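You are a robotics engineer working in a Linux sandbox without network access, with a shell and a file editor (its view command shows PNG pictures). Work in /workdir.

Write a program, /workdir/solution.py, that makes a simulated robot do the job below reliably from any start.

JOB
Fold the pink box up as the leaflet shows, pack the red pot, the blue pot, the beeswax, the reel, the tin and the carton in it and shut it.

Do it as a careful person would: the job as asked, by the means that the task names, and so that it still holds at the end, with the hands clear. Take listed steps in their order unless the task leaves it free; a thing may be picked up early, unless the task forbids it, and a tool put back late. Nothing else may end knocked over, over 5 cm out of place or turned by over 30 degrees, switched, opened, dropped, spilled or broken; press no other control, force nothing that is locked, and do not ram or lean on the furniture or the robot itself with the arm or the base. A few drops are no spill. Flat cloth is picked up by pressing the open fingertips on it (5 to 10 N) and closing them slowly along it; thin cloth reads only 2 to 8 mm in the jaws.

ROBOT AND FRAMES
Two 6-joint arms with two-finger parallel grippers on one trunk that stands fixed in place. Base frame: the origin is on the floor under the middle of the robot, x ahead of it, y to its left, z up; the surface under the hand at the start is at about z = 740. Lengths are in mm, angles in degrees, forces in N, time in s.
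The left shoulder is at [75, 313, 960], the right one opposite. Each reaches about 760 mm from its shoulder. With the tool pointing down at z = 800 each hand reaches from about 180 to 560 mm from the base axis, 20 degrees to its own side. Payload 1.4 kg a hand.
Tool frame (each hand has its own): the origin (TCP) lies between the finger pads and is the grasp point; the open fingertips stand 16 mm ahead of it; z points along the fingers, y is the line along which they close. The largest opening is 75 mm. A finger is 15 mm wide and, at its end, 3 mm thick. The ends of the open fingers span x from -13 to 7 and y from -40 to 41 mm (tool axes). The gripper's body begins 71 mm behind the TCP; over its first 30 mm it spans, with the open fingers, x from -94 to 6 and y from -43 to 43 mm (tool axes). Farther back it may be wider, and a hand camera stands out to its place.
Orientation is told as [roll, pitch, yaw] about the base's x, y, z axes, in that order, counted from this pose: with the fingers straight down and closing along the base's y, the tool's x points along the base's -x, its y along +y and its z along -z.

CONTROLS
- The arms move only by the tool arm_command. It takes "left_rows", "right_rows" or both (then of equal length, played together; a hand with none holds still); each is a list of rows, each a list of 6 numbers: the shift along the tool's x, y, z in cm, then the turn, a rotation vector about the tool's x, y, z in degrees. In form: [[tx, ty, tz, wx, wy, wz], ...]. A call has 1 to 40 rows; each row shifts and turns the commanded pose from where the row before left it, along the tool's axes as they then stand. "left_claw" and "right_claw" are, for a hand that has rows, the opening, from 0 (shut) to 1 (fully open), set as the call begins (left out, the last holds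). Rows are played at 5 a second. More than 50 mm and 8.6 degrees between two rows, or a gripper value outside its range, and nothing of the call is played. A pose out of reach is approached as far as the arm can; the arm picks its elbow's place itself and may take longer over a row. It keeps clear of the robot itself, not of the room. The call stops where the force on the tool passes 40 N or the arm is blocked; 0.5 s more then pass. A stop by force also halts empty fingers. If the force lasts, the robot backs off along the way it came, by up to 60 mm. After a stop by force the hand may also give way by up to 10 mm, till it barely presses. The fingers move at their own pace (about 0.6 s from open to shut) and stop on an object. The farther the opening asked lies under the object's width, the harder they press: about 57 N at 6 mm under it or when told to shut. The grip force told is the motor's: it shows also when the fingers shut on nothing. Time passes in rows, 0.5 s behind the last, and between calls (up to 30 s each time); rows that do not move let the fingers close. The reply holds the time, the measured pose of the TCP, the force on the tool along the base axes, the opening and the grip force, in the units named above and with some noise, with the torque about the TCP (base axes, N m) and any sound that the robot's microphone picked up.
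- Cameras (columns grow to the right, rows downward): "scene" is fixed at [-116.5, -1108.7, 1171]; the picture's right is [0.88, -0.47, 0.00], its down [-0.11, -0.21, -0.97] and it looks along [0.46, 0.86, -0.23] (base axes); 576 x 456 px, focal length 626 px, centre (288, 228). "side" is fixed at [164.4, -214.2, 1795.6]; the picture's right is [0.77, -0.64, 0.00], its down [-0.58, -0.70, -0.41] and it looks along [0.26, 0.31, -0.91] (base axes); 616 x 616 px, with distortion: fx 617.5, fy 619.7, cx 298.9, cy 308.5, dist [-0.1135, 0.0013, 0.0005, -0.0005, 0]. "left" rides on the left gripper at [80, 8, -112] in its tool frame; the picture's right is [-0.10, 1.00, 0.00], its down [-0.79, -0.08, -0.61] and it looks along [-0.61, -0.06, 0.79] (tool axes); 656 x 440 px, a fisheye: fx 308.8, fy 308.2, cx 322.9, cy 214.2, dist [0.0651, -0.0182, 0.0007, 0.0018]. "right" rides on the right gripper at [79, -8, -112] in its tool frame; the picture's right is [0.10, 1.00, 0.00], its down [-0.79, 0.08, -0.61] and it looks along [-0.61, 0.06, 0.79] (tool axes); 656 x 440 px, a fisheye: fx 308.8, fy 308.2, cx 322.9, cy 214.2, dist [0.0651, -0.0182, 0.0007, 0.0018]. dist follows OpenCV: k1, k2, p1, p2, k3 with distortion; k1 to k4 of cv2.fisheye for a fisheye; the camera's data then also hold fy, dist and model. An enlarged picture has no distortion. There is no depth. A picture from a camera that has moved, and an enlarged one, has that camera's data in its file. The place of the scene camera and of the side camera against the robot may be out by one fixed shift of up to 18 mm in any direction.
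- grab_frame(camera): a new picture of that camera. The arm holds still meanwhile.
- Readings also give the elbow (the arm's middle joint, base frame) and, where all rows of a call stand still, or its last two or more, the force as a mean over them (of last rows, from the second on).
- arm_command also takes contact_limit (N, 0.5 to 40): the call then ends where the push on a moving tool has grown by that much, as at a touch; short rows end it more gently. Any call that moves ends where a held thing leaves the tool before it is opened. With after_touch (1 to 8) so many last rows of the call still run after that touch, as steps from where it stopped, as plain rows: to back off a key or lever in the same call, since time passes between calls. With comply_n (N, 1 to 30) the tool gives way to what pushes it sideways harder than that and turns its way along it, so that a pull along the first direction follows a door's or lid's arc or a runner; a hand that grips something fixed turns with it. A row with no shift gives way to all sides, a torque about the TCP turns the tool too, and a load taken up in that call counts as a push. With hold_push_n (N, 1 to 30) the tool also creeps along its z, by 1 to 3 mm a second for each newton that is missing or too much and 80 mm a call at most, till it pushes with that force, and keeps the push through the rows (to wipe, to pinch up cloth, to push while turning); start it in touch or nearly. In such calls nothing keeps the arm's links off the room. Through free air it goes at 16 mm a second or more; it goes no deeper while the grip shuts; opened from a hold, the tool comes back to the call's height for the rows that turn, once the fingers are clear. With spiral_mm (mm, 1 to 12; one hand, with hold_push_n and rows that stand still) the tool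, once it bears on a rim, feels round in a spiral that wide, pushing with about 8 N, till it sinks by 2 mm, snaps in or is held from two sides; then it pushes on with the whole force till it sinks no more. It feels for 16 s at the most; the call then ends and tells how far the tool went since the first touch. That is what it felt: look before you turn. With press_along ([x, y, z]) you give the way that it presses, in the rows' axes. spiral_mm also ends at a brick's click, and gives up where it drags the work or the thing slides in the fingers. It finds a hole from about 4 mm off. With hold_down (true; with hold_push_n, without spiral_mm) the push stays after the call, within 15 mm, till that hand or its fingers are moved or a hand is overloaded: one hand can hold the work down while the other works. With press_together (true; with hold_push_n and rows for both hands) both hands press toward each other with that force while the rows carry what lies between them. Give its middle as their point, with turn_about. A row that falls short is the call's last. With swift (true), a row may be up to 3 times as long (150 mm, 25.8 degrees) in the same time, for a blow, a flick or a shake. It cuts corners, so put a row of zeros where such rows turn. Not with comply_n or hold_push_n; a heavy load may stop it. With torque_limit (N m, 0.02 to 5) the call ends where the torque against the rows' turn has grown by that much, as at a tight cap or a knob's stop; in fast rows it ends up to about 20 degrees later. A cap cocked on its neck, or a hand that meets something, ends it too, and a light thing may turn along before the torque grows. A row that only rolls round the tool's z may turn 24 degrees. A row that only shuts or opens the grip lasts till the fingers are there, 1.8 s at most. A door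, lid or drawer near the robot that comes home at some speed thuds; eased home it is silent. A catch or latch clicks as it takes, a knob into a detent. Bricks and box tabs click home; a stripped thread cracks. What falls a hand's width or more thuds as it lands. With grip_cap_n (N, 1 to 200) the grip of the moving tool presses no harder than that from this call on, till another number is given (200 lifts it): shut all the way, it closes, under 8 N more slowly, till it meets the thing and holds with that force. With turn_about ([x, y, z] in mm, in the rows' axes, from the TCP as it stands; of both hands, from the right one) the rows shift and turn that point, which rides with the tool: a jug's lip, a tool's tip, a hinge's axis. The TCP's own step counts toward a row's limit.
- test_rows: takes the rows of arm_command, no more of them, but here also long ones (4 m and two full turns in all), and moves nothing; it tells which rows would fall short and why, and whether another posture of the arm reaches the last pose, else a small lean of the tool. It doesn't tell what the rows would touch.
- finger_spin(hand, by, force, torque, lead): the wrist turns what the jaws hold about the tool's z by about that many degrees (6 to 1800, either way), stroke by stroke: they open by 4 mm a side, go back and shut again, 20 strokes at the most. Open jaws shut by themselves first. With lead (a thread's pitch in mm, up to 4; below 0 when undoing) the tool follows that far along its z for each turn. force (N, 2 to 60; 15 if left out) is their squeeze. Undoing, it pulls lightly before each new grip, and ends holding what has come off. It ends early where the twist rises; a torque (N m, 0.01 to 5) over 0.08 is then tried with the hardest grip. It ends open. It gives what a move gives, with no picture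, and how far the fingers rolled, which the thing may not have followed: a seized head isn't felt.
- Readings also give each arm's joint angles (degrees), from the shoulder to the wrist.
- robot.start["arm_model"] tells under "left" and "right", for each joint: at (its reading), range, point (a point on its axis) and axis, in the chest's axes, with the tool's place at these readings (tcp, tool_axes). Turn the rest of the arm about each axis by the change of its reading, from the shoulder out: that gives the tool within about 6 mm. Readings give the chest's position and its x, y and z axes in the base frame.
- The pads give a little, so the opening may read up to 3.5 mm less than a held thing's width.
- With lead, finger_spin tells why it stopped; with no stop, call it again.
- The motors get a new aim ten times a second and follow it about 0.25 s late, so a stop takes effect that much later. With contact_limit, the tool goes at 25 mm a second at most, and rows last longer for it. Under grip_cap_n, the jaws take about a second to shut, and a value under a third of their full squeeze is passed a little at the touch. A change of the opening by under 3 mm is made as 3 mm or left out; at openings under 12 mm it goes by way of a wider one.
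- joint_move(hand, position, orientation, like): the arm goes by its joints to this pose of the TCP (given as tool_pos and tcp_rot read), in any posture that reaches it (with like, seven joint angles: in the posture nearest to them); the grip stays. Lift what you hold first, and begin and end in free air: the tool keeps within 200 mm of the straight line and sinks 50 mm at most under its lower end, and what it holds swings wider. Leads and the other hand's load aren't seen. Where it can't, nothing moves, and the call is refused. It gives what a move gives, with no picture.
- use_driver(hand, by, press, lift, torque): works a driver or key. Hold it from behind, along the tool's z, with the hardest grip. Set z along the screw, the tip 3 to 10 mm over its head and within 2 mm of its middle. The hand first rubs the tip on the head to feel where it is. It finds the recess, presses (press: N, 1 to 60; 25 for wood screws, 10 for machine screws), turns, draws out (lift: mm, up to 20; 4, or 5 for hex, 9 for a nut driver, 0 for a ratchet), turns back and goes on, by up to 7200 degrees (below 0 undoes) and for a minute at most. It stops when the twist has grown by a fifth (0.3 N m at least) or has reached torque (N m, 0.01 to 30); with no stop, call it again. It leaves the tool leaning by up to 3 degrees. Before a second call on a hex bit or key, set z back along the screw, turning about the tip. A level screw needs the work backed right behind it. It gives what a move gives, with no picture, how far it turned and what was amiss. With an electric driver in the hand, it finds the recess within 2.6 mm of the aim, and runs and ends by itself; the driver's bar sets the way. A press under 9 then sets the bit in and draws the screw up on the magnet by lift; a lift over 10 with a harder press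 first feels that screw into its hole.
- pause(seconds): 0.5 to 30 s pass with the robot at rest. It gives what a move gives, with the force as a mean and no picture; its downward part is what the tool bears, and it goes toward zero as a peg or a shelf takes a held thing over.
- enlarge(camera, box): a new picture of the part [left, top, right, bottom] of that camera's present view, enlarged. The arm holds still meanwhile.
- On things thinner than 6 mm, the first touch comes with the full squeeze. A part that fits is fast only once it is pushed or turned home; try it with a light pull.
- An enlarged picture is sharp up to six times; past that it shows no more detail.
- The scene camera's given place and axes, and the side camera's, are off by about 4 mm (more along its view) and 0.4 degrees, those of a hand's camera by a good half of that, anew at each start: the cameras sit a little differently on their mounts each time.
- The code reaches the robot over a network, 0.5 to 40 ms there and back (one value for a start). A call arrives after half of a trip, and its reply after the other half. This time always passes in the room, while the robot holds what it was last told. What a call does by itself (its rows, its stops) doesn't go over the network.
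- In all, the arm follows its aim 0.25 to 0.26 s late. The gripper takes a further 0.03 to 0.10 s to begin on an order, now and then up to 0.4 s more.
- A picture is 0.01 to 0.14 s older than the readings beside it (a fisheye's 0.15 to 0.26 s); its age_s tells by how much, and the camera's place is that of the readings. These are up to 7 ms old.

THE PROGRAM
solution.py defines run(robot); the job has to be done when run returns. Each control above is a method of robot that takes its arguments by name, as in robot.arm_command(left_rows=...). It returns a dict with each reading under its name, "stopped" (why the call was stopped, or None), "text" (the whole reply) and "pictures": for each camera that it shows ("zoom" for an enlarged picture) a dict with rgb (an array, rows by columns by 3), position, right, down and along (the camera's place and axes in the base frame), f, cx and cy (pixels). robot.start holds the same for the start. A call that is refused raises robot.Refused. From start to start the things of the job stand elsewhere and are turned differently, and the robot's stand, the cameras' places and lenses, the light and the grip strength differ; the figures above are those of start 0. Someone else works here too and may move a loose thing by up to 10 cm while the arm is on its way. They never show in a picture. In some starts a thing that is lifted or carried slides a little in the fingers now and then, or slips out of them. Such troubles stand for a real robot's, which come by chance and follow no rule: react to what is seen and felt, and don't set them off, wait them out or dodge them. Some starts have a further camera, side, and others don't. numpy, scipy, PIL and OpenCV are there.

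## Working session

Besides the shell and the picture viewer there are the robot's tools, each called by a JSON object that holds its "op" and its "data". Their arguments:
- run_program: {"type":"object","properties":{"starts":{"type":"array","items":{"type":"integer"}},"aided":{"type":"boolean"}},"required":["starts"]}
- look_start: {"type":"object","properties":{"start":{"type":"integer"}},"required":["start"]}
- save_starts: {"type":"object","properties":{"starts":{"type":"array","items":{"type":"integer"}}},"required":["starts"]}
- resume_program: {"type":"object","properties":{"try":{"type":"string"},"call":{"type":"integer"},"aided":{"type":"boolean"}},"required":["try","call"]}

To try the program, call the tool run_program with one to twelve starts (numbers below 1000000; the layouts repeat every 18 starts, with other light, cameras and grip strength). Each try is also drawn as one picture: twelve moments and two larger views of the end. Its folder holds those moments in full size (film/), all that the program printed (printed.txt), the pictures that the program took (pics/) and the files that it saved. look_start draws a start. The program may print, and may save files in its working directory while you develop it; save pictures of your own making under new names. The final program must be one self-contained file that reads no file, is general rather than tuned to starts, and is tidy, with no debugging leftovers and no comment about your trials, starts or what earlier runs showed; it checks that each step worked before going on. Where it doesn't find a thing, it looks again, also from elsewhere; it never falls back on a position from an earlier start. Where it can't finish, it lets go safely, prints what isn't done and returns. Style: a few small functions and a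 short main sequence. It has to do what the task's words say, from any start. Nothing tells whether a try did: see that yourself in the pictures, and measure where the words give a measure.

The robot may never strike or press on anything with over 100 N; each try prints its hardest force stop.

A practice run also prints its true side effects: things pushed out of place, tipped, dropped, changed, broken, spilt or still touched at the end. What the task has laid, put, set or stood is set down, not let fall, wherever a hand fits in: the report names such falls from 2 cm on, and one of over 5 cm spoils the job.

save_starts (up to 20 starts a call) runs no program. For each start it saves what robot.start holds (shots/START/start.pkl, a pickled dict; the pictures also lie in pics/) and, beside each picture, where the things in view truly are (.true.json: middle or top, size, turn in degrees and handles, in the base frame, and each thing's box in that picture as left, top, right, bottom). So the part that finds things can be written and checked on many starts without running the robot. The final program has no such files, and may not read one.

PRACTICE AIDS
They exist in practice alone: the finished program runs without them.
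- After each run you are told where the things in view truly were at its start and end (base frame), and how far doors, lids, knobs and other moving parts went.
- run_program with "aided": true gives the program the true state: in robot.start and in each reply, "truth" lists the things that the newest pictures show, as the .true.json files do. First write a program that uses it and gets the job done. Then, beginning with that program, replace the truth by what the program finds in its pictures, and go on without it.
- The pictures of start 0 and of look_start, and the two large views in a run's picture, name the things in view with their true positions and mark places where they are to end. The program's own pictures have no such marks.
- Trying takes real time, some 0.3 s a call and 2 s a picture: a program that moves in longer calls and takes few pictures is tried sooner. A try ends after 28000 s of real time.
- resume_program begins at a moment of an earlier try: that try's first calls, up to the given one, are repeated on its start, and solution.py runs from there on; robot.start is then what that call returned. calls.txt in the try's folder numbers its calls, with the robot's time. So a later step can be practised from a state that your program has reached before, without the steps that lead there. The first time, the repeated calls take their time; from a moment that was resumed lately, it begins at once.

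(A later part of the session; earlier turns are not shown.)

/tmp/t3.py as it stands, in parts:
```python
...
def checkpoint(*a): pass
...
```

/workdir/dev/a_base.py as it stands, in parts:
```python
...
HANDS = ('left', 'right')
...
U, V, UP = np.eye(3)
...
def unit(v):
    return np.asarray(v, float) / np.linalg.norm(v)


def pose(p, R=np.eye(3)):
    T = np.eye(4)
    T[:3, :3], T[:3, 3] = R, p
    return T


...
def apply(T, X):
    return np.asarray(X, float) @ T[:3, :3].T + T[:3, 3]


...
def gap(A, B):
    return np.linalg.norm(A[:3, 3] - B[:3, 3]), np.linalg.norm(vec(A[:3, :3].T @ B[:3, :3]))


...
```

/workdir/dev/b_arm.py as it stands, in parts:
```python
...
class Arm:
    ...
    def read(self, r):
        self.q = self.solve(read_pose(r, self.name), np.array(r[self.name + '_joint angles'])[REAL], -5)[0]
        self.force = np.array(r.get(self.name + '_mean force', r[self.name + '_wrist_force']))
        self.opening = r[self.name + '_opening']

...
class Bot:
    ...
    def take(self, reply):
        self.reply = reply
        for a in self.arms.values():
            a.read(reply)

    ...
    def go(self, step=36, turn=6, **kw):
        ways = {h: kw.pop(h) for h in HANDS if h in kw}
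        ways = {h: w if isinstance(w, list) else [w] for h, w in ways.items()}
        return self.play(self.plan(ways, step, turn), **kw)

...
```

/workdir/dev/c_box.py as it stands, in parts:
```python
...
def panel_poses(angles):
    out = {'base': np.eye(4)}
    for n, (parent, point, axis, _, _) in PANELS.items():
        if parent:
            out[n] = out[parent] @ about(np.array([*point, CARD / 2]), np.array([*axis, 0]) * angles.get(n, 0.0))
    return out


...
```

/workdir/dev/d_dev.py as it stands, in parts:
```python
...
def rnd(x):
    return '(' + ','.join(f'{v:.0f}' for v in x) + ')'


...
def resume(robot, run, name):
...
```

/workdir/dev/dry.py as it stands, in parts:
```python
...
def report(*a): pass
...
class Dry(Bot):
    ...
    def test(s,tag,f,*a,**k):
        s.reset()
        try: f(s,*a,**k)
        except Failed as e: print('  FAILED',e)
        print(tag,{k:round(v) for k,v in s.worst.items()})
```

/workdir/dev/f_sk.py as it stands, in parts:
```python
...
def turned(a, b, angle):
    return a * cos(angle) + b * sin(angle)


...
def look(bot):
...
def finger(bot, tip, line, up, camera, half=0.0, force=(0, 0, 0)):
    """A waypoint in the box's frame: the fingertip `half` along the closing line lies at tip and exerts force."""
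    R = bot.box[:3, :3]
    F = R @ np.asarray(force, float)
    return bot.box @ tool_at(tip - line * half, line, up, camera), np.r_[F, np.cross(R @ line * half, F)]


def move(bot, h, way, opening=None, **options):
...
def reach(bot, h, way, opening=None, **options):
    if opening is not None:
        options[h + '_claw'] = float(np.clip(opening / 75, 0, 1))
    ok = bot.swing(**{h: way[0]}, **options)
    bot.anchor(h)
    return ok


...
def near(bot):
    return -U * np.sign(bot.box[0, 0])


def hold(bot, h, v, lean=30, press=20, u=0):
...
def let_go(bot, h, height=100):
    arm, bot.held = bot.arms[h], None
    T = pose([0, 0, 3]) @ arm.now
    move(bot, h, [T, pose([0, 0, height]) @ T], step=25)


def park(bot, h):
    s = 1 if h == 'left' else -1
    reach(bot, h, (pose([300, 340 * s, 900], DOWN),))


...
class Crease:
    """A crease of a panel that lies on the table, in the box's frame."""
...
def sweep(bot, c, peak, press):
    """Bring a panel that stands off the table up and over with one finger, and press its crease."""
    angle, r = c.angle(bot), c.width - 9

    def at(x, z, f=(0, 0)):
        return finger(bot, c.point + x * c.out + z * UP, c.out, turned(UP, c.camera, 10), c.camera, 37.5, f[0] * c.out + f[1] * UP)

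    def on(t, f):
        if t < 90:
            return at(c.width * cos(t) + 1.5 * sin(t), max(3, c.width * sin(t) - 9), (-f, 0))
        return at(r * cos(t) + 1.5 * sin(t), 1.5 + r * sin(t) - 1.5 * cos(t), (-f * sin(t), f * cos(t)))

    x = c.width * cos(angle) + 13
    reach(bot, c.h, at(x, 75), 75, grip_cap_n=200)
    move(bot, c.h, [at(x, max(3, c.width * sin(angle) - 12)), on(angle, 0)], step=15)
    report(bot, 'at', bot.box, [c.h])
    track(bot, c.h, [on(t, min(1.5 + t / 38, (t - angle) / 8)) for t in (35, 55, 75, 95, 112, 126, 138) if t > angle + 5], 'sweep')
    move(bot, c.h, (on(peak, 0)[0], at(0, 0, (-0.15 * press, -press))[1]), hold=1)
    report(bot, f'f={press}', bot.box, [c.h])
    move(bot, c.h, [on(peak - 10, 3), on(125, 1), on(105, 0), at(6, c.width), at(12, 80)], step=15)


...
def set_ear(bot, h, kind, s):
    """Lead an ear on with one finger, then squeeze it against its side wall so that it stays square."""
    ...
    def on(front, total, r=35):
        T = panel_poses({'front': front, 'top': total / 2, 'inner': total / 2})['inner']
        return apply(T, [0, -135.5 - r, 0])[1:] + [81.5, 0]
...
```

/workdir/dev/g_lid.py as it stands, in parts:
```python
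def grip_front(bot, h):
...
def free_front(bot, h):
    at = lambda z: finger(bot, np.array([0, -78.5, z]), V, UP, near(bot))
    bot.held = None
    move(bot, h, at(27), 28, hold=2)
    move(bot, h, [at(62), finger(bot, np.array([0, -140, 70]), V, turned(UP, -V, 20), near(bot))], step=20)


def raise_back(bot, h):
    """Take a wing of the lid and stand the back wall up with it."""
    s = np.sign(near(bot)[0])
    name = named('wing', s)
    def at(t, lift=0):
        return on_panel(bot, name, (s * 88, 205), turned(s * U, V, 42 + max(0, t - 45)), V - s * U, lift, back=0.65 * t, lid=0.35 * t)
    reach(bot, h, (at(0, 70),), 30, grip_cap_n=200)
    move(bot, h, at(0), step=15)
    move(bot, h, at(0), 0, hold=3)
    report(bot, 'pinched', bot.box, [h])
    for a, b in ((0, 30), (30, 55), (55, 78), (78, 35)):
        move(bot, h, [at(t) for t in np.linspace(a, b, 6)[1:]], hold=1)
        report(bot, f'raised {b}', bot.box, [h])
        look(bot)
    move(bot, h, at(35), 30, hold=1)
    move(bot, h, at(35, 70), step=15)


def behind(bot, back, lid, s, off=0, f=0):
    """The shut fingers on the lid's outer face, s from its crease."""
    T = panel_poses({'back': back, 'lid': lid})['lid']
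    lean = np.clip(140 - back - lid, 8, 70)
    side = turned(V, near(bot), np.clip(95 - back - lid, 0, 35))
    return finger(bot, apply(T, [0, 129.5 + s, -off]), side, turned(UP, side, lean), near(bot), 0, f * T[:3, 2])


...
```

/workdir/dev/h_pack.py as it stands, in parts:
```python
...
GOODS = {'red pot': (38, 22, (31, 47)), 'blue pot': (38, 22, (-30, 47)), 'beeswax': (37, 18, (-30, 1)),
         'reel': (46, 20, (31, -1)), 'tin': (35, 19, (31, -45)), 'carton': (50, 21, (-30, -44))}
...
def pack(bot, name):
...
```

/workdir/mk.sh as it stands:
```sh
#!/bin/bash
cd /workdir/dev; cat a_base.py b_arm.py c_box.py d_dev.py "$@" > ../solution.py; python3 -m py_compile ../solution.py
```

{"op": "resume_program", "data": {"try": "058_start7", "call": 548, "aided": true}}

```text
start 7: the program ran to its end; ended at 912 s after 94 calls; force stops 0; side effects: kit box front is still touched; kit box lid is still touched; picture: runs/059_start7/film.png
truly, at the start (base frame, mm): pink box middle [412.0, -73.0, 741.0], turned 14.0 degrees; red pot middle [551.0, 137.0, 751.0], turned 111.0 degrees; pink box inside top [412.0, -72.0, 743.0], turned 14.0 degrees; blue pot middle [646.0, 150.0, 751.0], turned 173.0 degrees; beeswax middle [608.0, -199.0, 749.0], turned 101.0 degrees; reel middle [554.0, 213.0, 750.0], turned -159.0 degrees; tin middle [645.0, -263.0, 749.0], turned -57.0 degrees; carton middle [617.0, -20.0, 750.0], turned -153.0 degrees; teal peg bar middle [436.0, -628.0, 753.0], turned -87.0 degrees; pink box left lid wing middle [275.0, 109.0, 741.0], turned to 0.0 degrees (shut 90.0, open 0.0); pink box lid middle [363.0, 127.0, 741.0], turned to 0.0 degrees (shut 90.0, open 0.0); pink peg bar middle [486.0, -632.0, 753.0], turned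 88.0 degrees; pink box lid flap middle [341.0, 220.0, 741.0], turned to 0.0 degrees (shut 90.0, open 0.0); pink box right lid wing middle [451.0, 152.0, 741.0], turned to 0.0 degrees (shut 90.0, open 0.0); pink box left back ear middle [290.0, 5.0, 741.0], turned to 0.0 degrees (shut 90.0, open 0.0); pink peg bar middle [536.0, -628.0, 753.0], turned -89.0 degrees
truly, at the end (base frame, mm): pink box middle [369.0, -62.0, 741.0], turned 1.0 degrees; red pot middle [397.0, -5.0, 754.0], turned 43.0 degrees; pink box inside top [369.0, -60.0, 743.0], turned 1.0 degrees; blue pot middle [337.0, -4.0, 754.0], turned 100.0 degrees; beeswax middle [336.0, -71.0, 752.0], turned -178.0 degrees; reel middle [400.0, -53.0, 753.0], turned 119.0 degrees; tin middle [397.0, -113.0, 752.0], turned 31.0 degrees; carton middle [336.0, -114.0, 753.0], turned 0.0 degrees; pink box wall top middle [370.0, -140.0, 790.0], turned to 88.3 degrees (shut 90.0, open 0.0); pink box front wall middle [370.0, -143.0, 766.0], turned to 89.4 degrees (shut 90.0, open 0.0); pink box inner wall middle [370.0, -136.0, 766.0], turned to 90.8 degrees (shut 90.0, open 0.0); pink box lid middle [368.0, -42.0, 830.0], turned to 61.7 degrees (shut 90.0, open 0.0); pink box lid flap middle [369.0, -118.0, 855.0], turned to 84.2 degrees (shut 90.0, open 0.0); pink box right lid wing middle [439.0, -53.0, 816.0], turned to 95.1 degrees (shut 90.0, open 0.0); pink box left lid wing middle [299.0, -55.0, 816.0], turned to 97.2 degrees (shut 90.0, open 0.0); pink box left side middle [292.0, -63.0, 766.0], turned to 89.2 degrees (shut 90.0, open 0.0)
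truly, parts that move: pink box left lid wing turns from 90 (shut) to 0 (open) degrees: 0 at the start, 0 to 99.1 on the way, 97.2 at the end; pink box lid turns from 90 (shut) to 0 (open) degrees: 0 at the start, -0.2 to 74.6 on the way, 61.7 at the end; pink box lid flap turns from 90 (shut) to 0 (open) degrees: 0 at the start, 0 to 95.4 on the way, 84.2 at the end; pink box right lid wing turns from 90 (shut) to 0 (open) degrees: 0 at the start, 0 to 95.2 on the way, 95.1 at the end; pink box left back ear turns from 90 (shut) to 0 (open) degrees: 0 at the start, 0 to 157.9 on the way, 84.3 at the end; pink box inner wall turns from 90 (shut) to 0 (open) degrees: 89.4 at the start, 89.4 to 90.8 on the way, 90.8 at the end; pink box front wall turns from 90 (shut) to 0 (open) degrees: 89.4 at the start, 89.4 to 90.5 on the way, 89.4 at the end; pink box wall top turns from 90 (shut) to 0 (open) degrees: 89.8 at the start, 88.3 to 90.1 on the way, 88.3 at the end
```

```bash
cd /workdir; cat runs/059*/log.txt | sed 's/front=89 top=90 inner=.. //; s/fear+=90 side+=89//'
```

```text
gripped r (-3,-80,23) d(-3,-1,-4) e(-2,3,-3) F(-0,-0,-7) o9 | [371, -59, 741, 0] bear+=83.8 bear-=84.3
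pinched l (-71,205,15) d(-1,-0,-3) e(-4,1,3) F(0,-1,-1) o2 | [370, -59, 741, 0] 
raised 30 l (-70,183,67) d(-0,-1,-1) e(-9,6,4) F(0,-2,1) o2 | [371, -59, 742, 0] lid=14.2
   look t=865 (371.0, -59.0, 742.0, 0.0, 0) front=90 top=90 lid=14 inner=91 wing+=95 flap=95  bear-=80 side-=89 bear+=79 fear-=90 wing-=99
raised 55 l (-72,160,97) d(-2,8,-4) e(13,11,-5) F(2,-4,1) o2 | [371, -59, 743, 0] 
   look t=867 (371.0, -59.0, 743.0, 0.0, 1) front=90 top=90 lid=15 inner=91 wing+=95 flap=95  bear-=80 side-=89 bear+=79 fear-=90 wing-=99
raised 78 l (-78,138,111) d(-9,25,-5) e(54,28,-12) F(2,-6,3) o2 | [368, -61, 743, 2] lid=1.5 wing-=97.5
   look t=869 (368.0, -61.0, 743.0, 2.0, 1) front=90 top=90 lid=2 inner=90 wing+=95 flap=95  bear-=80 side-=89 bear+=79 fear-=90 wing-=98
raised 35 l (-69,177,79) d(1,-2,2) e(-7,-4,1) F(-1,2,-0) o2 | [368, -61, 741, 2] lid=11.9
   look t=871 (368.0, -61.0, 741.0, 2.0, 0) front=90 top=90 lid=12 inner=91 wing+=95 flap=95  bear-=80 side-=89 bear+=79 fear-=90 wing-=97
   look t=874 (368.0, -61.0, 741.0, 2.0, 0) front=90 top=90 lid=12 inner=91 wing+=95 flap=95  bear-=80 side-=89 bear+=79 fear-=90 wing-=97
CHECKPOINT lifted 592
push 40 22 l (-1,180,143) d(-1,2,1) e(-3,1,5) F(1,-1,3) o0 | [368, -61, 742, 1] flap=87.4 lid=13.6
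   look t=886 (368.0, -61.0, 742.0, 1.0, 0) front=90 top=90 lid=14 inner=91 wing+=95 flap=87  bear-=80 side-=89 bear+=79 fear-=90 wing-=97
push 55 30 l (-1,122,150) d(-1,2,-0) e(-3,3,-1) F(1,-0,0) o0 | [369, -61, 741, 1] lid=15.4
   look t=888 (369.0, -61.0, 741.0, 1.0, 0) front=90 top=90 lid=15 inner=91 wing+=95 flap=87  bear-=80 side-=89 bear+=79 fear-=90 wing-=97
push 70 35 l (-1,76,135) d(-1,-0,1) e(-8,-1,1) F(3,-3,1) o0 | [369, -61, 741, 1] 
   look t=890 (369.0, -61.0, 741.0, 1.0, 0) front=90 top=90 lid=15 inner=91 wing+=95 flap=87  bear-=80 side-=89 bear+=79 fear-=90 wing-=97
CHECKPOINT upright 619
push 85 45 l (-2,33,115) d(-2,4,-4) e(6,8,1) F(3,-4,-0) o0 | [369, -62, 741, 1] lid=37.5
push 90 60 l (-3,11,90) d(-3,7,-6) e(10,10,1) F(4,-4,-1) o0 | [369, -62, 741, 1] lid=61.5
push 90 72 l (-3,4,74) d(-3,8,-5) e(13,11,-0) F(2,-5,0) o0 | [369, -62, 741, 1] lid=73.5
push 90 82 l (-3,3,72) d(-3,10,8) e(13,10,2) F(-3,1,-9) o0 | [369, -62, 741, 1] lid=74.3
push 90 90 l (-3,3,71) d(-3,11,20) e(12,9,2) F(-2,-0,-13) o0 | [369, -62, 741, 1] lid=74.4
push 90 90 l (-4,4,68) d(-4,12,17) e(14,8,1) F(1,-3,-20) o0 | [369, -62, 741, 1] flap=85.7 lid=74.5
   look t=905 (369.0, -62.0, 741.0, 1.0, 0) front=89 top=88 lid=74 inner=91 wing+=95 flap=86  bear-=80 side-=89 bear+=79 fear-=90 wing-=97
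CHECKPOINT pressed 632
off l (-3,4,72) d(-3,12,17) e(13,10,2) F(2,-6,-5) o0 | [369, -62, 741, 1] 
off l (-1,1,75) d(-1,10,14) e(10,3,1) F(3,-4,-1) o0 | [369, -62, 741, 1] 
off l (2,-3,82) d(2,5,6) e(3,-3,-0) F(3,-3,0) o0 | [369, -62, 741, 1] lid=70.5
off l (1,-3,110) d(1,5,-1) e(6,-1,-0) F(-0,-2,1) o0 | [369, -62, 741, 1] lid=61.7
   look t=912 (369.0, -62.0, 741.0, 1.0, 0) front=89 top=88 lid=62 inner=91 wing+=95 flap=84  bear-=80 side-=89 bear+=79 fear-=90 wing-=97
```

View /workdir/runs/059_start7/film.png

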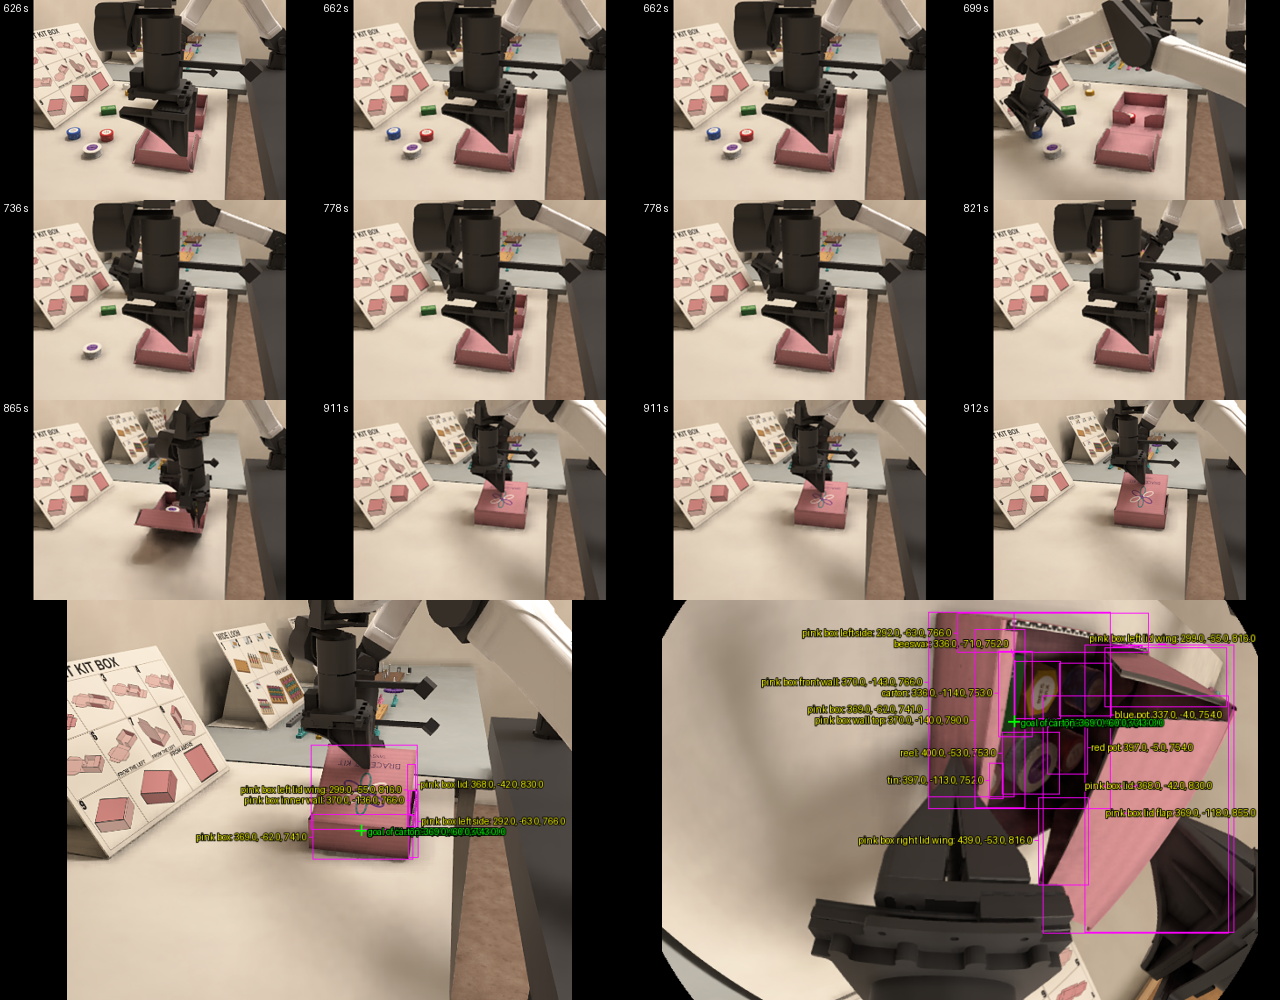

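```bash
cd /workdir; cat > dev/e7.py <<'E'
def run(robot):
    bot = resume(robot, '059', 'pressed')
    bot.watch = ('lid', 'flap', 'back')
    h, o = 'left', 'right'
    move(bot, h, behind(bot, 90, 70, 90, 0, 1.5), hold=1)
    stop = lambda x, z, f=0: finger(bot, np.array([0, -83 - x, z]), V, turned(UP, -V, 50), near(bot), 0, f * V)
    move(bot, o, [stop(15, 30), stop(15, 66), stop(-5, 66, 1), stop(-14, 66, 2)], step=10, hold=1)
    report(bot, 'tuck', bot.box)
    for l, f in ((76, 2), (80, 3)):
        move(bot, h, behind(bot, 90, l, 90, 0, f), step=10, hold=1)
        report(bot, f'push {l}', bot.box)
    move(bot, o, [stop(15, 60), stop(15, 30), stop(1, 30)], step=10)
    for l, f in ((85, 3), (90, 4), (90, 10)):
        move(bot, h, behind(bot, 90, l, 110, 0, f), step=10, hold=1)
        report(bot, f'push {l}', bot.box, [h])
    look(bot)
    checkpoint(bot, 'shut')
    for off in (2, 10, 25, 100):
        move(bot, h, behind(bot, 90, 90, 110, off), step=10, hold=1)
        report(bot, 'off', bot.box, [h])
    move(bot, o, [stop(40, 30), stop(40, 100)], step=15)
    bot.take(bot.robot.pause(seconds=10))
    look(bot)
E
./mk.sh f_sk.py g_lid.py h_pack.py e7.py
```

```text
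(no output)
```

{"op": "resume_program", "data": {"try": "059_start7", "call": 632, "aided": true}}

```text
start 7: the program crashed; ended at 924 s after 18 calls; force stops 0; side effects: kit box front is still touched; kit box lid is still touched; picture: runs/060_start7/film.png
truly, at the start (base frame, mm): pink box middle [412.0, -73.0, 741.0], turned 14.0 degrees; red pot middle [551.0, 137.0, 751.0], turned 111.0 degrees; pink box inside top [412.0, -72.0, 743.0], turned 14.0 degrees; blue pot middle [646.0, 150.0, 751.0], turned 173.0 degrees; beeswax middle [608.0, -199.0, 749.0], turned 101.0 degrees; reel middle [554.0, 213.0, 750.0], turned -159.0 degrees; tin middle [645.0, -263.0, 749.0], turned -57.0 degrees; carton middle [617.0, -20.0, 750.0], turned -153.0 degrees; teal peg bar middle [436.0, -628.0, 753.0], turned -87.0 degrees; pink box left lid wing middle [275.0, 109.0, 741.0], turned to 0.0 degrees (shut 90.0, open 0.0); pink box lid middle [363.0, 127.0, 741.0], turned to 0.0 degrees (shut 90.0, open 0.0); pink peg bar middle [486.0, -632.0, 753.0], turned 88.0 degrees; pink box lid flap middle [341.0, 220.0, 741.0], turned to 0.0 degrees (shut 90.0, open 0.0); pink box right lid wing middle [451.0, 152.0, 741.0], turned to 0.0 degrees (shut 90.0, open 0.0); pink box left back ear middle [290.0, 5.0, 741.0], turned to 0.0 degrees (shut 90.0, open 0.0); pink peg bar middle [536.0, -628.0, 753.0], turned -89.0 degrees
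truly, at the end (base frame, mm): pink box middle [369.0, -60.0, 741.0], turned 0.0 degrees; red pot middle [397.0, -4.0, 754.0], turned 42.0 degrees; pink box inside top [369.0, -59.0, 743.0], turned 0.0 degrees; blue pot middle [337.0, -2.0, 754.0], turned 100.0 degrees; beeswax middle [336.0, -70.0, 752.0], turned -179.0 degrees; reel middle [400.0, -53.0, 753.0], turned 119.0 degrees; tin middle [397.0, -111.0, 752.0], turned 30.0 degrees; carton middle [335.0, -112.0, 753.0], turned 0.0 degrees; pink box wall top middle [369.0, -139.0, 790.0], turned to 88.4 degrees (shut 90.0, open 0.0); pink box front wall middle [369.0, -142.0, 766.0], turned to 89.4 degrees (shut 90.0, open 0.0); pink box inner wall middle [369.0, -135.0, 766.0], turned to 90.7 degrees (shut 90.0, open 0.0); pink box lid flap middle [369.0, -129.0, 801.0], turned to 91.7 degrees (shut 90.0, open 0.0); pink box lid middle [369.0, -51.0, 805.0], turned to 82.0 degrees (shut 90.0, open 0.0); pink box right front ear middle [417.0, -139.0, 766.0], turned to 89.6 degrees (shut 90.0, open 0.0); pink box right lid wing middle [439.0, -57.0, 787.0], turned to 95.1 degrees (shut 90.0, open 0.0); pink box left lid wing middle [299.0, -58.0, 787.0], turned to 97.2 degrees (shut 90.0, open 0.0)
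truly, parts that move: pink box left lid wing turns from 90 (shut) to 0 (open) degrees: 0 at the start, 0 to 99.1 on the way, 97.2 at the end; pink box lid turns from 90 (shut) to 0 (open) degrees: 0 at the start, -0.2 to 92 on the way, 82 at the end; pink box lid flap turns from 90 (shut) to 0 (open) degrees: 0 at the start, 0 to 116.9 on the way, 91.7 at the end; pink box right lid wing turns from 90 (shut) to 0 (open) degrees: 0 at the start, 0 to 95.2 on the way, 95.1 at the end; pink box left back ear turns from 90 (shut) to 0 (open) degrees: 0 at the start, 0 to 84.3 on the way, 84.3 at the end; pink box wall top turns from 90 (shut) to 0 (open) degrees: 89.7 at the start, 88.4 to 90.1 on the way, 88.4 at the end; pink box front wall turns from 90 (shut) to 0 (open) degrees: 89.4 at the start, 89.4 to 90.5 on the way, 89.4 at the end; pink box inner wall turns from 90 (shut) to 0 (open) degrees: 89.5 at the start, 89.5 to 90.8 on the way, 90.7 at the end
Traceback (most recent call last):
  File "solution.py", line 1052, in run
    move(bot, h, behind(bot, 90, 90, 110, off), step=10, hold=1)
    ~~~~^^^^^^^^^^^^^^^^^^^^^^^^^^^^^^^^^^^^^^^^^^^^^^^^^^^^^^^^
  File "solution.py", line 607, in move
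    ok = bot.go(**{h: way}, **options)
  File "solution.py", line 273, in go
    return self.play(self.plan(ways, step, turn), **kw)
                     ~~~~~~~~~^^^^^^^^^^^^^^^^^^
  File "solution.py", line 239, in plan
    raise Failed(f'the {h} hand does not reach {B[:3, 3].round()} ({err:.0f}, {q.round()})')
<run_path>.Failed: the left hand does not reach [369. -87. 907.] (7, [47. 62. 27. 81. 83. 46.])
```

```bash
cd /workdir; cat runs/060*/log.txt
```

```text
tuck l (-2,4,76) d(-2,7,-6) e(9,6,-0) F(1,-1,1) o0 r (-2,-68,67) d(-2,1,1) e(6,3,-4) F(-2,2,1) o0 | [369, -62, 741, 1] flap=111.4 lid=73.2
push 76 l (-3,3,73) d(-3,8,0) e(11,6,-0) F(2,-5,-2) o0 r (-2,-68,67) d(-2,1,1) e(6,3,-4) F(-2,3,0) o0 | [369, -62, 741, 1] flap=114.1 lid=74.1
push 80 l (-3,2,67) d(-3,9,1) e(12,6,-0) F(-1,-1,-5) o0 r (-2,-70,65) d(-2,-1,-1) e(-3,2,-4) F(-2,2,2) o0 | [369, -62, 741, 1] flap=116.9 lid=78.4
push 85 l (-4,-17,51) d(-4,11,-10) e(22,11,2) F(3,-4,0) o0 | [369, -61, 741, 0] flap=92.3 lid=90.2
push 90 l (-4,-17,47) d(-4,12,-4) e(24,11,2) F(-2,1,-8) o0 | [369, -61, 741, 0] flap=91.1 lid=92.0
push 90 l (-4,-16,45) d(-4,12,-6) e(26,11,2) F(-4,1,-13) o0 | [369, -61, 741, 0] flap=91.0 lid=92.0
   look t=919 (369.0, -61.0, 741.0, 0.0, 0) front=89 top=88 lid=92 inner=91 wing+=95 flap=91 fear+=90 side+=89 bear-=80 side-=89 bear+=79 fear-=90 wing-=97
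CHECKPOINT shut 647
off l (-3,-19,50) d(-3,9,-3) e(16,10,3) F(2,-4,1) o0 | [369, -61, 741, 0] flap=90.9 lid=91.4
off l (-1,-22,58) d(-1,6,-3) e(9,4,1) F(3,-5,2) o0 | [369, -61, 741, 0] flap=91.2 lid=88.1
off l (1,-24,76) d(1,5,0) e(5,-0,-0) F(1,-1,1) o0 | [369, -60, 741, 0] flap=91.7 lid=82.0
```

```bash
cd /workdir; python3 - <<'E'
s=open('dev/f_sk.py').read()
s=s.replace("""for t in (35, 55, 75, 95, 112, 126, 138) if t > angle + 5], 'sweep')
    move(bot, c.h, (on(peak, 0)[0], at(0, 0, (-0.15 * press, -press))[1]), hold=1)
    report(bot, f'f={press}', bot.box, [c.h])
    move(bot, c.h, [on(peak - 10, 3), on(125, 1), on(105, 0), at(6, c.width), at(12, 80)], step=15)""","""for t in (35, 55, 75, 95, 112, 126, 138) if angle + 5 < t <= peak], 'sweep')
    if not press:
        return move(bot, c.h, [on(70, 0), on(40, 0), at(45, 80)], step=15)
    move(bot, c.h, (on(peak, 0)[0], at(0, 0, (-0.15 * press, -press))[1]), hold=1)
    report(bot, f'f={press}', bot.box, [c.h])
    move(bot, c.h, [on(peak - 10, 3), on(125, 1), on(105, 0), at(6, c.width), at(12, 80)], step=15)""")
open('dev/f_sk.py','w').write(s)
E
cat > dev/e7.py <<'E'
def run(robot):
    bot = resume(robot, '050', 'flap18')
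    bot.moved = {}
    look(bot)
    sweep(bot, Crease(['flap'], 'left', (0, 283), V, 39.6, near(bot), 38), 95, 0)
    let_go(bot, 'right')
    park(bot, 'left')
    hold(bot, 'right', -20)
    look(bot)
    for s in (1, -1):
        set_ear(bot, 'left', 'bear', s)
    park(bot, 'left')
    let_go(bot, 'right')
    park(bot, 'right')
    look(bot)
    for name in GOODS:
        pack(bot, name)
    look(bot)
    checkpoint(bot, 'packed')
    grip_front(bot, 'right')
    raise_back(bot, 'left')
    look(bot)
    checkpoint(bot, 'lifted')
E
sed -i 's/^        look(bot)$//' dev/g_lid.py; ./mk.sh f_sk.py g_lid.py h_pack.py e7.py
```

```text
(no output)
```

{"op": "resume_program", "data": {"try": "050_start7", "call": 415, "aided": true}}

```text
start 7: the program ran to its end; ended at 860 s after 138 calls; force stops 0; side effects: kit box front is still touched; kit box inner is still touched; picture: runs/061_start7/film.png
truly, at the start (base frame, mm): pink box middle [412.0, -73.0, 741.0], turned 14.0 degrees; red pot middle [551.0, 137.0, 751.0], turned 111.0 degrees; pink box inside top [412.0, -72.0, 743.0], turned 14.0 degrees; blue pot middle [646.0, 150.0, 751.0], turned 173.0 degrees; beeswax middle [608.0, -199.0, 749.0], turned 101.0 degrees; reel middle [554.0, 213.0, 750.0], turned -159.0 degrees; tin middle [645.0, -263.0, 749.0], turned -57.0 degrees; carton middle [617.0, -20.0, 750.0], turned -153.0 degrees; teal peg bar middle [436.0, -628.0, 753.0], turned -87.0 degrees; pink box left lid wing middle [275.0, 109.0, 741.0], turned to 0.0 degrees (shut 90.0, open 0.0); pink box lid middle [363.0, 127.0, 741.0], turned to 0.0 degrees (shut 90.0, open 0.0); pink peg bar middle [486.0, -632.0, 753.0], turned 88.0 degrees; pink box lid flap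 middle [341.0, 220.0, 741.0], turned to 0.0 degrees (shut 90.0, open 0.0); pink box right lid wing middle [451.0, 152.0, 741.0], turned to 0.0 degrees (shut 90.0, open 0.0); pink box left back ear middle [290.0, 5.0, 741.0], turned to 0.0 degrees (shut 90.0, open 0.0); pink peg bar middle [536.0, -628.0, 753.0], turned -89.0 degrees
truly, at the end (base frame, mm): pink box middle [370.0, -62.0, 741.0], turned 0.0 degrees; red pot middle [400.0, -6.0, 754.0], turned 41.0 degrees; pink box inside top [370.0, -60.0, 743.0], turned 0.0 degrees; blue pot middle [339.0, -3.0, 754.0], turned 98.0 degrees; beeswax middle [338.0, -70.0, 752.0], turned -180.0 degrees; reel middle [400.0, -53.0, 753.0], turned 119.0 degrees; tin middle [398.0, -115.0, 752.0], turned 31.0 degrees; carton middle [336.0, -114.0, 753.0], turned -1.0 degrees; pink box wall top middle [369.0, -140.0, 790.0], turned to 89.8 degrees (shut 90.0, open 0.0); pink box inner wall middle [369.0, -137.0, 766.0], turned to 90.8 degrees (shut 90.0, open 0.0); pink box front wall middle [369.0, -143.0, 766.0], turned to 90.0 degrees (shut 90.0, open 0.0); pink box left front ear middle [322.0, -140.0, 766.0], turned to 89.6 degrees (shut 90.0, open 0.0); pink box right front ear middle [417.0, -140.0, 766.0], turned to 89.6 degrees (shut 90.0, open 0.0); pink box left lid wing middle [301.0, 138.0, 792.0], turned to 98.1 degrees (shut 90.0, open 0.0); pink box left side middle [293.0, -62.0, 766.0], turned to 89.9 degrees (shut 90.0, open 0.0); pink box right side middle [446.0, -62.0, 766.0], turned to 89.2 degrees (shut 90.0, open 0.0)
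truly, parts that move: pink box left lid wing turns from 90 (shut) to 0 (open) degrees: 0 at the start, 0 to 172 on the way, 98.1 at the end; pink box lid turns from 90 (shut) to 0 (open) degrees: 0 at the start, -0.3 to 16.2 on the way, 3.7 at the end; pink box lid flap turns from 90 (shut) to 0 (open) degrees: 0 at the start, 0 to 100.9 on the way, 49.7 at the end; pink box right lid wing turns from 90 (shut) to 0 (open) degrees: 0 at the start, 0 to 172 on the way, 95.2 at the end; pink box left back ear turns from 90 (shut) to 0 (open) degrees: 0 at the start, -77.7 to 172.1 on the way, 86.6 at the end; pink box left front ear turns from 90 (shut) to 0 (open) degrees: -0 at the start, -77.8 to 154 on the way, 89.6 at the end; pink box inner wall turns from 90 (shut) to 0 (open) degrees: 0 at the start, 0 to 110.3 on the way, 90.8 at the end; pink box wall top turns from 90 (shut) to 0 (open) degrees: -0 at the start, -0.8 to 96.7 on the way, 89.8 at the end
```

```bash
cd /workdir; cat runs/061*/log.txt | grep -v '^down\|pot \|^tin\|^carton\|^reel\|^bees'
```

```text
   look t=601 (373.0, -56.0, 742.0, 0.0, 0) front=89 top=90 inner=89 wing+=95 flap=17 fear+=90 side+=89 bear-=80 side-=89 bear+=79 fear-=90 wing-=98
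at l (-4,288,3) d(-3,4,0) e(5,6,3) F(4,-2,-0) o75 | [373, -56, 742, 0] 
  sweep (0,-2,0) l (-3,281,15) d(-3,3,1) e(1,1,3) F(2,-2,1) o75 | [373, -56, 741, 0] flap=33.6
  sweep (0,-3,-0) l (-3,274,24) d(-2,4,0) e(7,2,6) F(-0,-4,2) o75 | [373, -56, 742, 0] flap=48.7
  sweep (0,-4,0) l (-2,259,32) d(-2,2,3) e(4,-1,4) F(1,-3,-0) o75 | [373, -56, 742, 0] flap=73.3
  sweep (0,-5,-1) l (-2,241,34) d(-2,-3,2) e(-8,2,-1) F(3,-5,-0) o75 | [373, -56, 742, 0] flap=100.9
hold r (-3,-25,-4) d(-2,-5,-7) e(-9,-2,4) F(1,-1,-24) o0 | [373, -57, 741, 1] 
   look t=622 (373.0, -57.0, 741.0, 1.0, 0) front=89 top=90 inner=89 wing+=95 flap=17 fear+=90 side+=89 bear-=80 side-=89 bear+=79 fear-=90 wing-=98
led l (78,51,34) d(4,-1,3) e(-6,-12,3) F(3,-3,-0) o56 | [373, -57, 741, 1] bear+=144.1
squeezed l (74,51,32) d(1,-0,1) e(0,-4,-1) F(1,-2,-1) o6 | [373, -57, 741, 1] bear+=172.1
led l (-76,49,31) d(-2,-3,0) e(-7,6,-2) F(-0,-2,-0) o56 | [373, -57, 741, 1] bear-=138.2
squeezed l (-75,50,31) d(-1,-2,-0) e(-4,6,8) F(1,-2,-0) o6 | [373, -57, 741, 1] bear-=172.1
   look t=654 (373.0, -57.0, 741.0, 1.0, 0) front=89 top=90 inner=90 wing+=95 flap=50 fear+=90 side+=89 bear-=80 side-=89 bear+=79 fear-=90 wing-=98
   look t=834 (370.0, -58.0, 741.0, 0.0, 0) front=89 top=90 inner=90 wing+=95 flap=50 fear+=90 side+=89 bear-=80 side-=89 bear+=79 fear-=90 wing-=98
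CHECKPOINT packed 533
gripped r (-3,-81,23) d(-3,-3,-4) e(-2,4,-3) F(-0,1,-9) o9 | [371, -60, 741, 0] bear-=86.6
pinched l (-70,205,14) d(0,-0,-3) e(-4,-2,0) F(-0,-0,-1) o2 | [370, -61, 741, 0] 
raised 30 l (-70,183,67) d(-0,-1,-1) e(-8,3,4) F(3,-1,0) o2 | [370, -61, 742, 0] lid=14.9
raised 55 l (-72,159,97) d(-2,8,-4) e(13,7,-7) F(1,-4,0) o2 | [370, -61, 742, 0] lid=16.2
raised 78 l (-78,137,111) d(-8,25,-5) e(52,24,-11) F(1,-6,4) o2 | [368, -62, 742, 1] lid=2.7
raised 35 l (-70,175,78) d(0,-4,2) e(-8,1,5) F(-1,2,-1) o2 | [370, -62, 741, 0] lid=12.5
   look t=859 (370.0, -62.0, 741.0, 0.0, 0) front=90 top=90 inner=91 wing+=95 flap=50 fear+=90 side+=89 bear-=80 side-=90 bear+=79 fear-=90 wing-=98
CHECKPOINT lifted 553
```

```bash
cd /workdir; python3 - <<'E'
s=open('dev/g_lid.py').read()
s=s[:s.index('def raise_back')]+'''def servo(bot, more, tries=3, within=2.0, **ways):
    """Bring the fingertips to their waypoints against loads that are only roughly known."""
    for _ in range(tries):
        bot.go(**{h: (T, push + more[h]) for h, (T, push) in ways.items()}, step=8)
        for h, (T, push) in ways.items():
            more[h][:3] += 0.7 * (bot.arms[h].load - (push + more[h])[:3])
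            more[h] *= min(1, 5 / (np.linalg.norm(more[h]) + 1e-6))
        if all(gap(bot.arms[h].now, T)[0] < within for h, (T, push) in ways.items()):
            break
    report(bot, f'servo {_} ' + ' '.join(rnd(bot.box[:3, :3].T @ (w[1] + more[h])[:3] * 10) for h, w in ways.items()), bot.box, list(ways))


def on_lid(back, lid, s, off=0.0):
    return apply(panel_poses({'back': back, 'lid': lid})['lid'], [0, 129.5 + s, -off])


def on_flap(back, lid, flap, r):
    return apply(panel_poses({'back': back, 'lid': lid, 'flap': flap})['flap'], [0, 283 + r, 0])


def raise_lid(bot, h):
    """Slide the shut fingers under the flap and push the lid up, and the back wall with it."""
    def at(tip, way, f=0.0):
        side = turned(V, near(bot), np.clip(95 - way, 0, 35))
        return finger(bot, tip, side, turned(UP, side, np.clip(150 - way, 0, 62)), near(bot), 0, f * turned(UP, -V, way))
    flap = bot.angles['flap']
    reach(bot, h, at(np.array([0, 335, 90]), 0), 0)
    move(bot, h, [at(np.array([0, 330, 12]), 0), at(np.array([0, 297, 7]), 0)], step=15)
    for b, l in ((8, 4), (16, 9)):
        move(bot, h, at(on_flap(b, l, flap, 14), b + l, 0.5), step=10)
        report(bot, f'lift {b} {l}', bot.box, [h])
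    for b, l, s in ((24, 14, 140), (36, 21, 130), (48, 27, 125), (60, 32, 115), (70, 36, 100)):
        move(bot, h, at(on_lid(b, l, s), b + l, b / 45), step=10)
        report(bot, f'push {b} {l}', bot.box, [h])


def shut_lid(bot, h, other):
    def top(back, lid, press=2.0, stop=0.0):
        rear = apply(panel_poses({'back': back})['back'], [0, 119, 0])
        ahead = min((on_lid(back, lid, s) for s in range(40, 90)), key=lambda p: abs(np.linalg.norm(p - rear) - 75))
        line = unit(ahead - rear)
        return finger(bot, ahead, line, np.cross(line, U), near(bot), 37.5, press * turned(UP, -V, back + lid) - stop * V)
    def ahead(v, z, f=0.0):
        return finger(bot, np.array([0, v, z]), V, turned(UP, -V, 25), near(bot), 0, f * V)
    def tuck(lid, flap, f):
        tip = on_flap(87, lid, flap, 39.6)
        return ahead(tip[1] - 2, tip[2] - 9, f)
    free_front(bot, other)
    move(bot, other, [finger(bot, np.array([0, -83 - x, 30]), V, turned(UP, -V, 45), near(bot)) for x in (40, 1)], 0, step=15)
    move(bot, h, finger(bot, on_lid(82, 48, 80), V, turned(UP, V, 45), near(bot), 0, 2.2 * turned(UP, -V, 130)), step=10)
    report(bot, 'over', bot.box, [h])
    move(bot, h, [top(85, 58), top(87, 68)], 75, step=10)
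    more = {k: np.zeros(6) for k in HANDS}
    servo(bot, more, **{h: top(87, 68)})
    checkpoint(bot, 'poised')
    move(bot, other, [finger(bot, np.array([0, -125, 35]), V, turned(UP, -V, 45), near(bot)), ahead(-115, 85), tuck(68, 45, 0)], step=15)
    for lid, flap, f in ((68, 58, 2.5), (68, 70, 4), (69, 80, 4.5), (70, 88, 4.5), (72, 94, 4.5), (74, 96, 4.5)):
        servo(bot, more, **{h: top(87, lid, 2, f - 1), other: tuck(lid, flap, f)})
    for lid in (78, 82):
        servo(bot, more, 2, **{h: top(87, lid, 5, 2.5), other: tuck(74, 96, 3.5)})
    move(bot, other, [ahead(-74, 58), ahead(-120, 70)], step=10)
    report(bot, 'left', bot.box)
    for lid, f in ((86, 6), (90, 8), (90, 14)):
        move(bot, h, top(88, lid, f), step=8, hold=1)
        report(bot, f'push {lid}', bot.box, [h])
    look(bot)
    checkpoint(bot, 'shut')
    move(bot, h, [pose([0, 5, 4]) @ bot.arms[h].now, pose([0, 30, 60]) @ bot.arms[h].now], step=10)
    report(bot, 'off', bot.box, [h])
    park(bot, h)
    park(bot, other)
    look(bot)
    bot.take(bot.robot.pause(seconds=20))
    look(bot)
'''
open('dev/g_lid.py','w').write(s)
E
cat > dev/e7.py <<'E'
def run(robot):
    bot = resume(robot, '061', 'packed')
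    bot.watch = ('lid', 'flap', 'back')
    grip_front(bot, 'right')
    raise_lid(bot, 'left')
    checkpoint(bot, 'upright')
    shut_lid(bot, 'left', 'right')
E
./mk.sh f_sk.py g_lid.py h_pack.py e7.py
cat > /tmp/t3.py <<'E'
exec(open('/workdir/dev/dry.py').read())
def checkpoint(*a): pass
b=Dry(7,(371,-58,0),**{'wing-':98,'wing+':95,'flap':50})
b.robot.pause=lambda **k: b.reply
b.test('park',park,'left')
b.test('grip',grip_front,'right'); b.test('raise',raise_lid,'left');  b.test('push',shut_lid,'left','right')
E
python3 /tmp/t3.py
```

```text
park {'margin': 7, 'plate': 115, 'hands': 503, 'off': 0, 'rows': 7}
grip {'margin': 15, 'plate': 90, 'hands': 378, 'off': 14, 'rows': 24}
raise {'margin': 24, 'plate': 28, 'hands': 106, 'off': 4, 'rows': 56}
push {'margin': 31, 'plate': 79, 'hands': 85, 'off': 63, 'rows': 104}
```

{"op": "resume_program", "data": {"try": "061_start7", "call": 533, "aided": true}}

```text
start 7: the program ran to its end; ended at 928 s after 73 calls; force stops 0; side effects: none; picture: runs/062_start7/film.png
truly, at the start (base frame, mm): pink box middle [412.0, -73.0, 741.0], turned 14.0 degrees; red pot middle [551.0, 137.0, 751.0], turned 111.0 degrees; pink box inside top [412.0, -72.0, 743.0], turned 14.0 degrees; blue pot middle [646.0, 150.0, 751.0], turned 173.0 degrees; beeswax middle [608.0, -199.0, 749.0], turned 101.0 degrees; reel middle [554.0, 213.0, 750.0], turned -159.0 degrees; tin middle [645.0, -263.0, 749.0], turned -57.0 degrees; carton middle [617.0, -20.0, 750.0], turned -153.0 degrees; teal peg bar middle [436.0, -628.0, 753.0], turned -87.0 degrees; pink box left lid wing middle [275.0, 109.0, 741.0], turned to 0.0 degrees (shut 90.0, open 0.0); pink box lid middle [363.0, 127.0, 741.0], turned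 to 0.0 degrees (shut 90.0, open 0.0); pink peg bar middle [486.0, -632.0, 753.0], turned 88.0 degrees; pink box lid flap middle [341.0, 220.0, 741.0], turned to 0.0 degrees (shut 90.0, open 0.0); pink box right lid wing middle [451.0, 152.0, 741.0], turned to 0.0 degrees (shut 90.0, open 0.0); pink box left back ear middle [290.0, 5.0, 741.0], turned to 0.0 degrees (shut 90.0, open 0.0); pink peg bar middle [536.0, -628.0, 753.0], turned -89.0 degrees
truly, at the end (base frame, mm): pink box middle [372.0, -59.0, 741.0], turned -1.0 degrees; red pot middle [403.0, -5.0, 754.0], turned 40.0 degrees; pink box inside top [372.0, -57.0, 743.0], turned -1.0 degrees; blue pot middle [342.0, -1.0, 754.0], turned 97.0 degrees; beeswax middle [340.0, -67.0, 752.0], turned 179.0 degrees; reel middle [404.0, -50.0, 753.0], turned 119.0 degrees; tin middle [399.0, -110.0, 752.0], turned 29.0 degrees; carton middle [337.0, -110.0, 753.0], turned -2.0 degrees; pink box wall top middle [370.0, -138.0, 790.0], turned to 88.2 degrees (shut 90.0, open 0.0); pink box front wall middle [370.0, -141.0, 766.0], turned to 89.4 degrees (shut 90.0, open 0.0); pink box inner wall middle [370.0, -134.0, 766.0], turned to 90.9 degrees (shut 90.0, open 0.0); pink box right front ear middle [418.0, -138.0, 766.0], turned to 89.6 degrees (shut 90.0, open 0.0); pink box left side middle [295.0, -57.0, 766.0], turned to 89.8 degrees (shut 90.0, open 0.0); pink box lid middle [374.0, 34.0, 854.0], turned to 52.3 degrees (shut 90.0, open 0.0); purple t-shirt middle [447.0, 569.0, 765.0], its own corners (two of the hem, then the upper outer ends) [[380.0, 567.0, 742.0], [446.0, 544.0, 767.0], [424.0, 649.0, 741.0], [426.0, 491.0, 741.0]], the middle of its top edge [517.0, 641.0, 741.0], 20% lying open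; pink box left lid wing middle [304.0, 17.0, 852.0], turned to 97.7 degrees (shut 90.0, open 0.0)
truly, parts that move: pink box left lid wing turns from 90 (shut) to 0 (open) degrees: 0 at the start, 0 to 98.1 on the way, 97.7 at the end; pink box lid turns from 90 (shut) to 0 (open) degrees: 0 at the start, -0.1 to 87.7 on the way, 52.3 at the end; pink box lid flap turns from 90 (shut) to 0 (open) degrees: 0 at the start, 0 to 100.9 on the way, 44.2 at the end; pink box right lid wing turns from 90 (shut) to 0 (open) degrees: 0 at the start, 0 to 95.2 on the way, 95 at the end; pink box left back ear turns from 90 (shut) to 0 (open) degrees: 0 at the start, 0 to 172.1 on the way, 89.4 at the end; pink box back wall turns from 90 (shut) to 0 (open) degrees: -0.1 at the start, -0.1 to 90.5 on the way, 74.8 at the end; pink box right back ear turns from 90 (shut) to 0 (open) degrees: 79.3 at the start, 79.3 to 172.1 on the way, 89.3 at the end; pink box right side turns from 90 (shut) to 0 (open) degrees: 89.2 at the start, 89.1 to 89.2 on the way, 89.2 at the end
```

```bash
cd /workdir; cat runs/062*/log.txt | sed 's/ e([-0-9,]*)//g'
```

```text
gripped r (-2,-80,24) d(-2,-2,-3) F(-1,0,-8) o9 | [371, -60, 741, 0] bear+=90.4 bear-=86.9
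lift 8 4 l (2,290,50) d(2,3,-1) F(-1,-2,2) o0 | [371, -60, 741, -1] flap=52.7 lid=8.2
lift 16 9 l (1,275,92) d(1,3,-1) F(-2,-3,3) o0 | [371, -60, 742, -1] flap=52.7 lid=13.9
push 24 14 l (1,240,106) d(1,4,0) F(-2,-3,2) o0 | [371, -61, 741, -1] flap=49.6 lid=21.4
push 36 21 l (1,195,139) d(1,2,1) F(1,-1,0) o0 | [371, -61, 742, -1] flap=49.5 lid=20.6
push 48 27 l (1,149,156) d(1,2,-2) F(1,-1,-0) o0 | [371, -61, 741, -1] flap=49.5 lid=20.0
push 60 32 l (-0,104,156) d(-0,1,-2) F(4,-2,-0) o0 | [371, -61, 741, -1] flap=49.5 lid=19.8
push 70 36 l (-0,71,141) d(0,-1,-2) F(5,-3,0) o0 | [371, -61, 741, -1] flap=49.5 lid=18.3
CHECKPOINT upright 547
over l (-2,37,110) d(-2,-1,-1) F(2,-2,-3) o0 | [371, -58, 741, -1] flap=49.4 lid=36.3
servo 2 (12,-18,-66) l (-2,44,76) d(-2,-9,16) F(1,-2,-13) o74 | [371, -59, 741, -1] back=90.5 bear-=90.1 lid=53.0
CHECKPOINT poised 556
servo 2 (12,-32,-66) (-5,-1,-1) l (-2,43,76) d(-2,-10,17) F(2,-3,-13) o74 r (-6,-90,81) d(-6,2,-4) F(2,1,-1) o0 | [371, -59, 741, -1] back=90.5 bear-=90.1 flap=49.3 lid=53.1
servo 2 (12,-44,-66) (-3,2,-8) l (-2,43,76) d(-1,-11,17) F(2,-3,-12) o74 r (-5,-86,75) d(-5,0,-4) F(-2,1,0) o0 | [371, -59, 741, -1] back=90.5 bear-=90.1 flap=49.3 lid=55.7
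servo 2 (12,-45,-67) (-2,16,-15) l (-1,42,75) d(-1,-12,16) F(3,-5,-12) o74 r (-5,-84,65) d(-5,-2,-6) F(-0,2,-1) o0 | [371, -60, 741, -1] back=90.5 flap=57.0 lid=59.3
servo 2 (11,-43,-67) (-5,17,-11) l (-1,41,74) d(-1,-12,16) F(4,-4,-12) o74 r (-5,-79,59) d(-5,-2,-6) F(-1,2,-2) o0 | [371, -60, 741, -1] back=90.5 flap=68.9 lid=59.0
servo 2 (11,-44,-67) (-2,16,-6) l (-1,40,73) d(-1,-12,16) F(3,-4,-12) o74 r (-6,-76,53) d(-6,-2,-5) F(1,2,-0) o0 | [372, -60, 741, -1] back=90.5 flap=76.2 lid=59.5
servo 2 (11,-42,-68) (0,22,-17) l (-1,39,72) d(-1,-12,16) F(3,-4,-12) o74 r (-5,-76,49) d(-5,-2,-3) F(0,2,-2) o0 | [372, -60, 741, -1] back=90.5 flap=79.0 lid=60.3
servo 1 (9,-40,-97) (1,17,-24) l (-2,40,69) d(-2,-12,16) F(4,-5,-16) o74 r (-5,-76,49) d(-5,-3,-3) F(1,2,-4) o0 | [372, -60, 741, -1] back=89.0 flap=79.1 lid=63.2
servo 1 (8,-32,-98) (2,22,-32) l (-2,38,67) d(-2,-12,15) F(2,-4,-16) o74 r (-5,-76,49) d(-5,-2,-4) F(0,2,-4) o0 | [372, -60, 741, -1] back=88.7 bear-=90.0 flap=84.9 lid=67.6
left l (-2,37,64) d(-2,-13,12) F(1,-1,-15) o74 r (-5,-120,69) d(-4,-0,-1) F(-3,-1,1) o0 | [372, -60, 741, -1] back=88.6 bear+=90.4 bear-=90.0 flap=48.2 lid=85.8
push 86 l (-2,38,61) d(-2,-10,13) F(2,-1,-10) o74 | [372, -60, 741, -1] back=86.9 bear+=89.3 bear-=89.4 flap=46.9 lid=87.3
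push 90 l (-2,38,58) d(-2,-9,11) F(1,0,-15) o74 | [372, -60, 741, -1] back=86.9 bear+=89.3 bear-=89.4 flap=46.9 lid=87.3
push 90 l (-2,39,55) d(-2,-8,9) F(0,3,-21) o74 | [372, -60, 741, -1] back=86.9 bear+=89.3 bear-=89.4 flap=44.4 lid=87.7
   look t=898 (372.0, -60.0, 741.0, -1.0, 0) front=89 top=88 lid=88 inner=91 wing+=95 flap=44 fear+=90 side+=89 back=87 bear-=89 side-=89 bear+=89 fear-=90 wing-=98
CHECKPOINT shut 590
off l (-7,72,114) d(-1,1,-1) F(-0,0,1) o75 | [372, -59, 741, -1] back=74.8 lid=58.1
   look t=907 (372.0, -59.0, 741.0, -1.0, 0) front=89 top=88 lid=52 inner=91 wing+=95 flap=44 fear+=90 side+=89 back=87 bear-=89 side-=90 bear+=89 fear-=90 wing-=98
   look t=928 (372.0, -59.0, 741.0, -1.0, 0) front=89 top=88 lid=52 inner=91 wing+=95 flap=44 fear+=90 side+=89 back=87 bear-=89 side-=90 bear+=89 fear-=90 wing-=98
```

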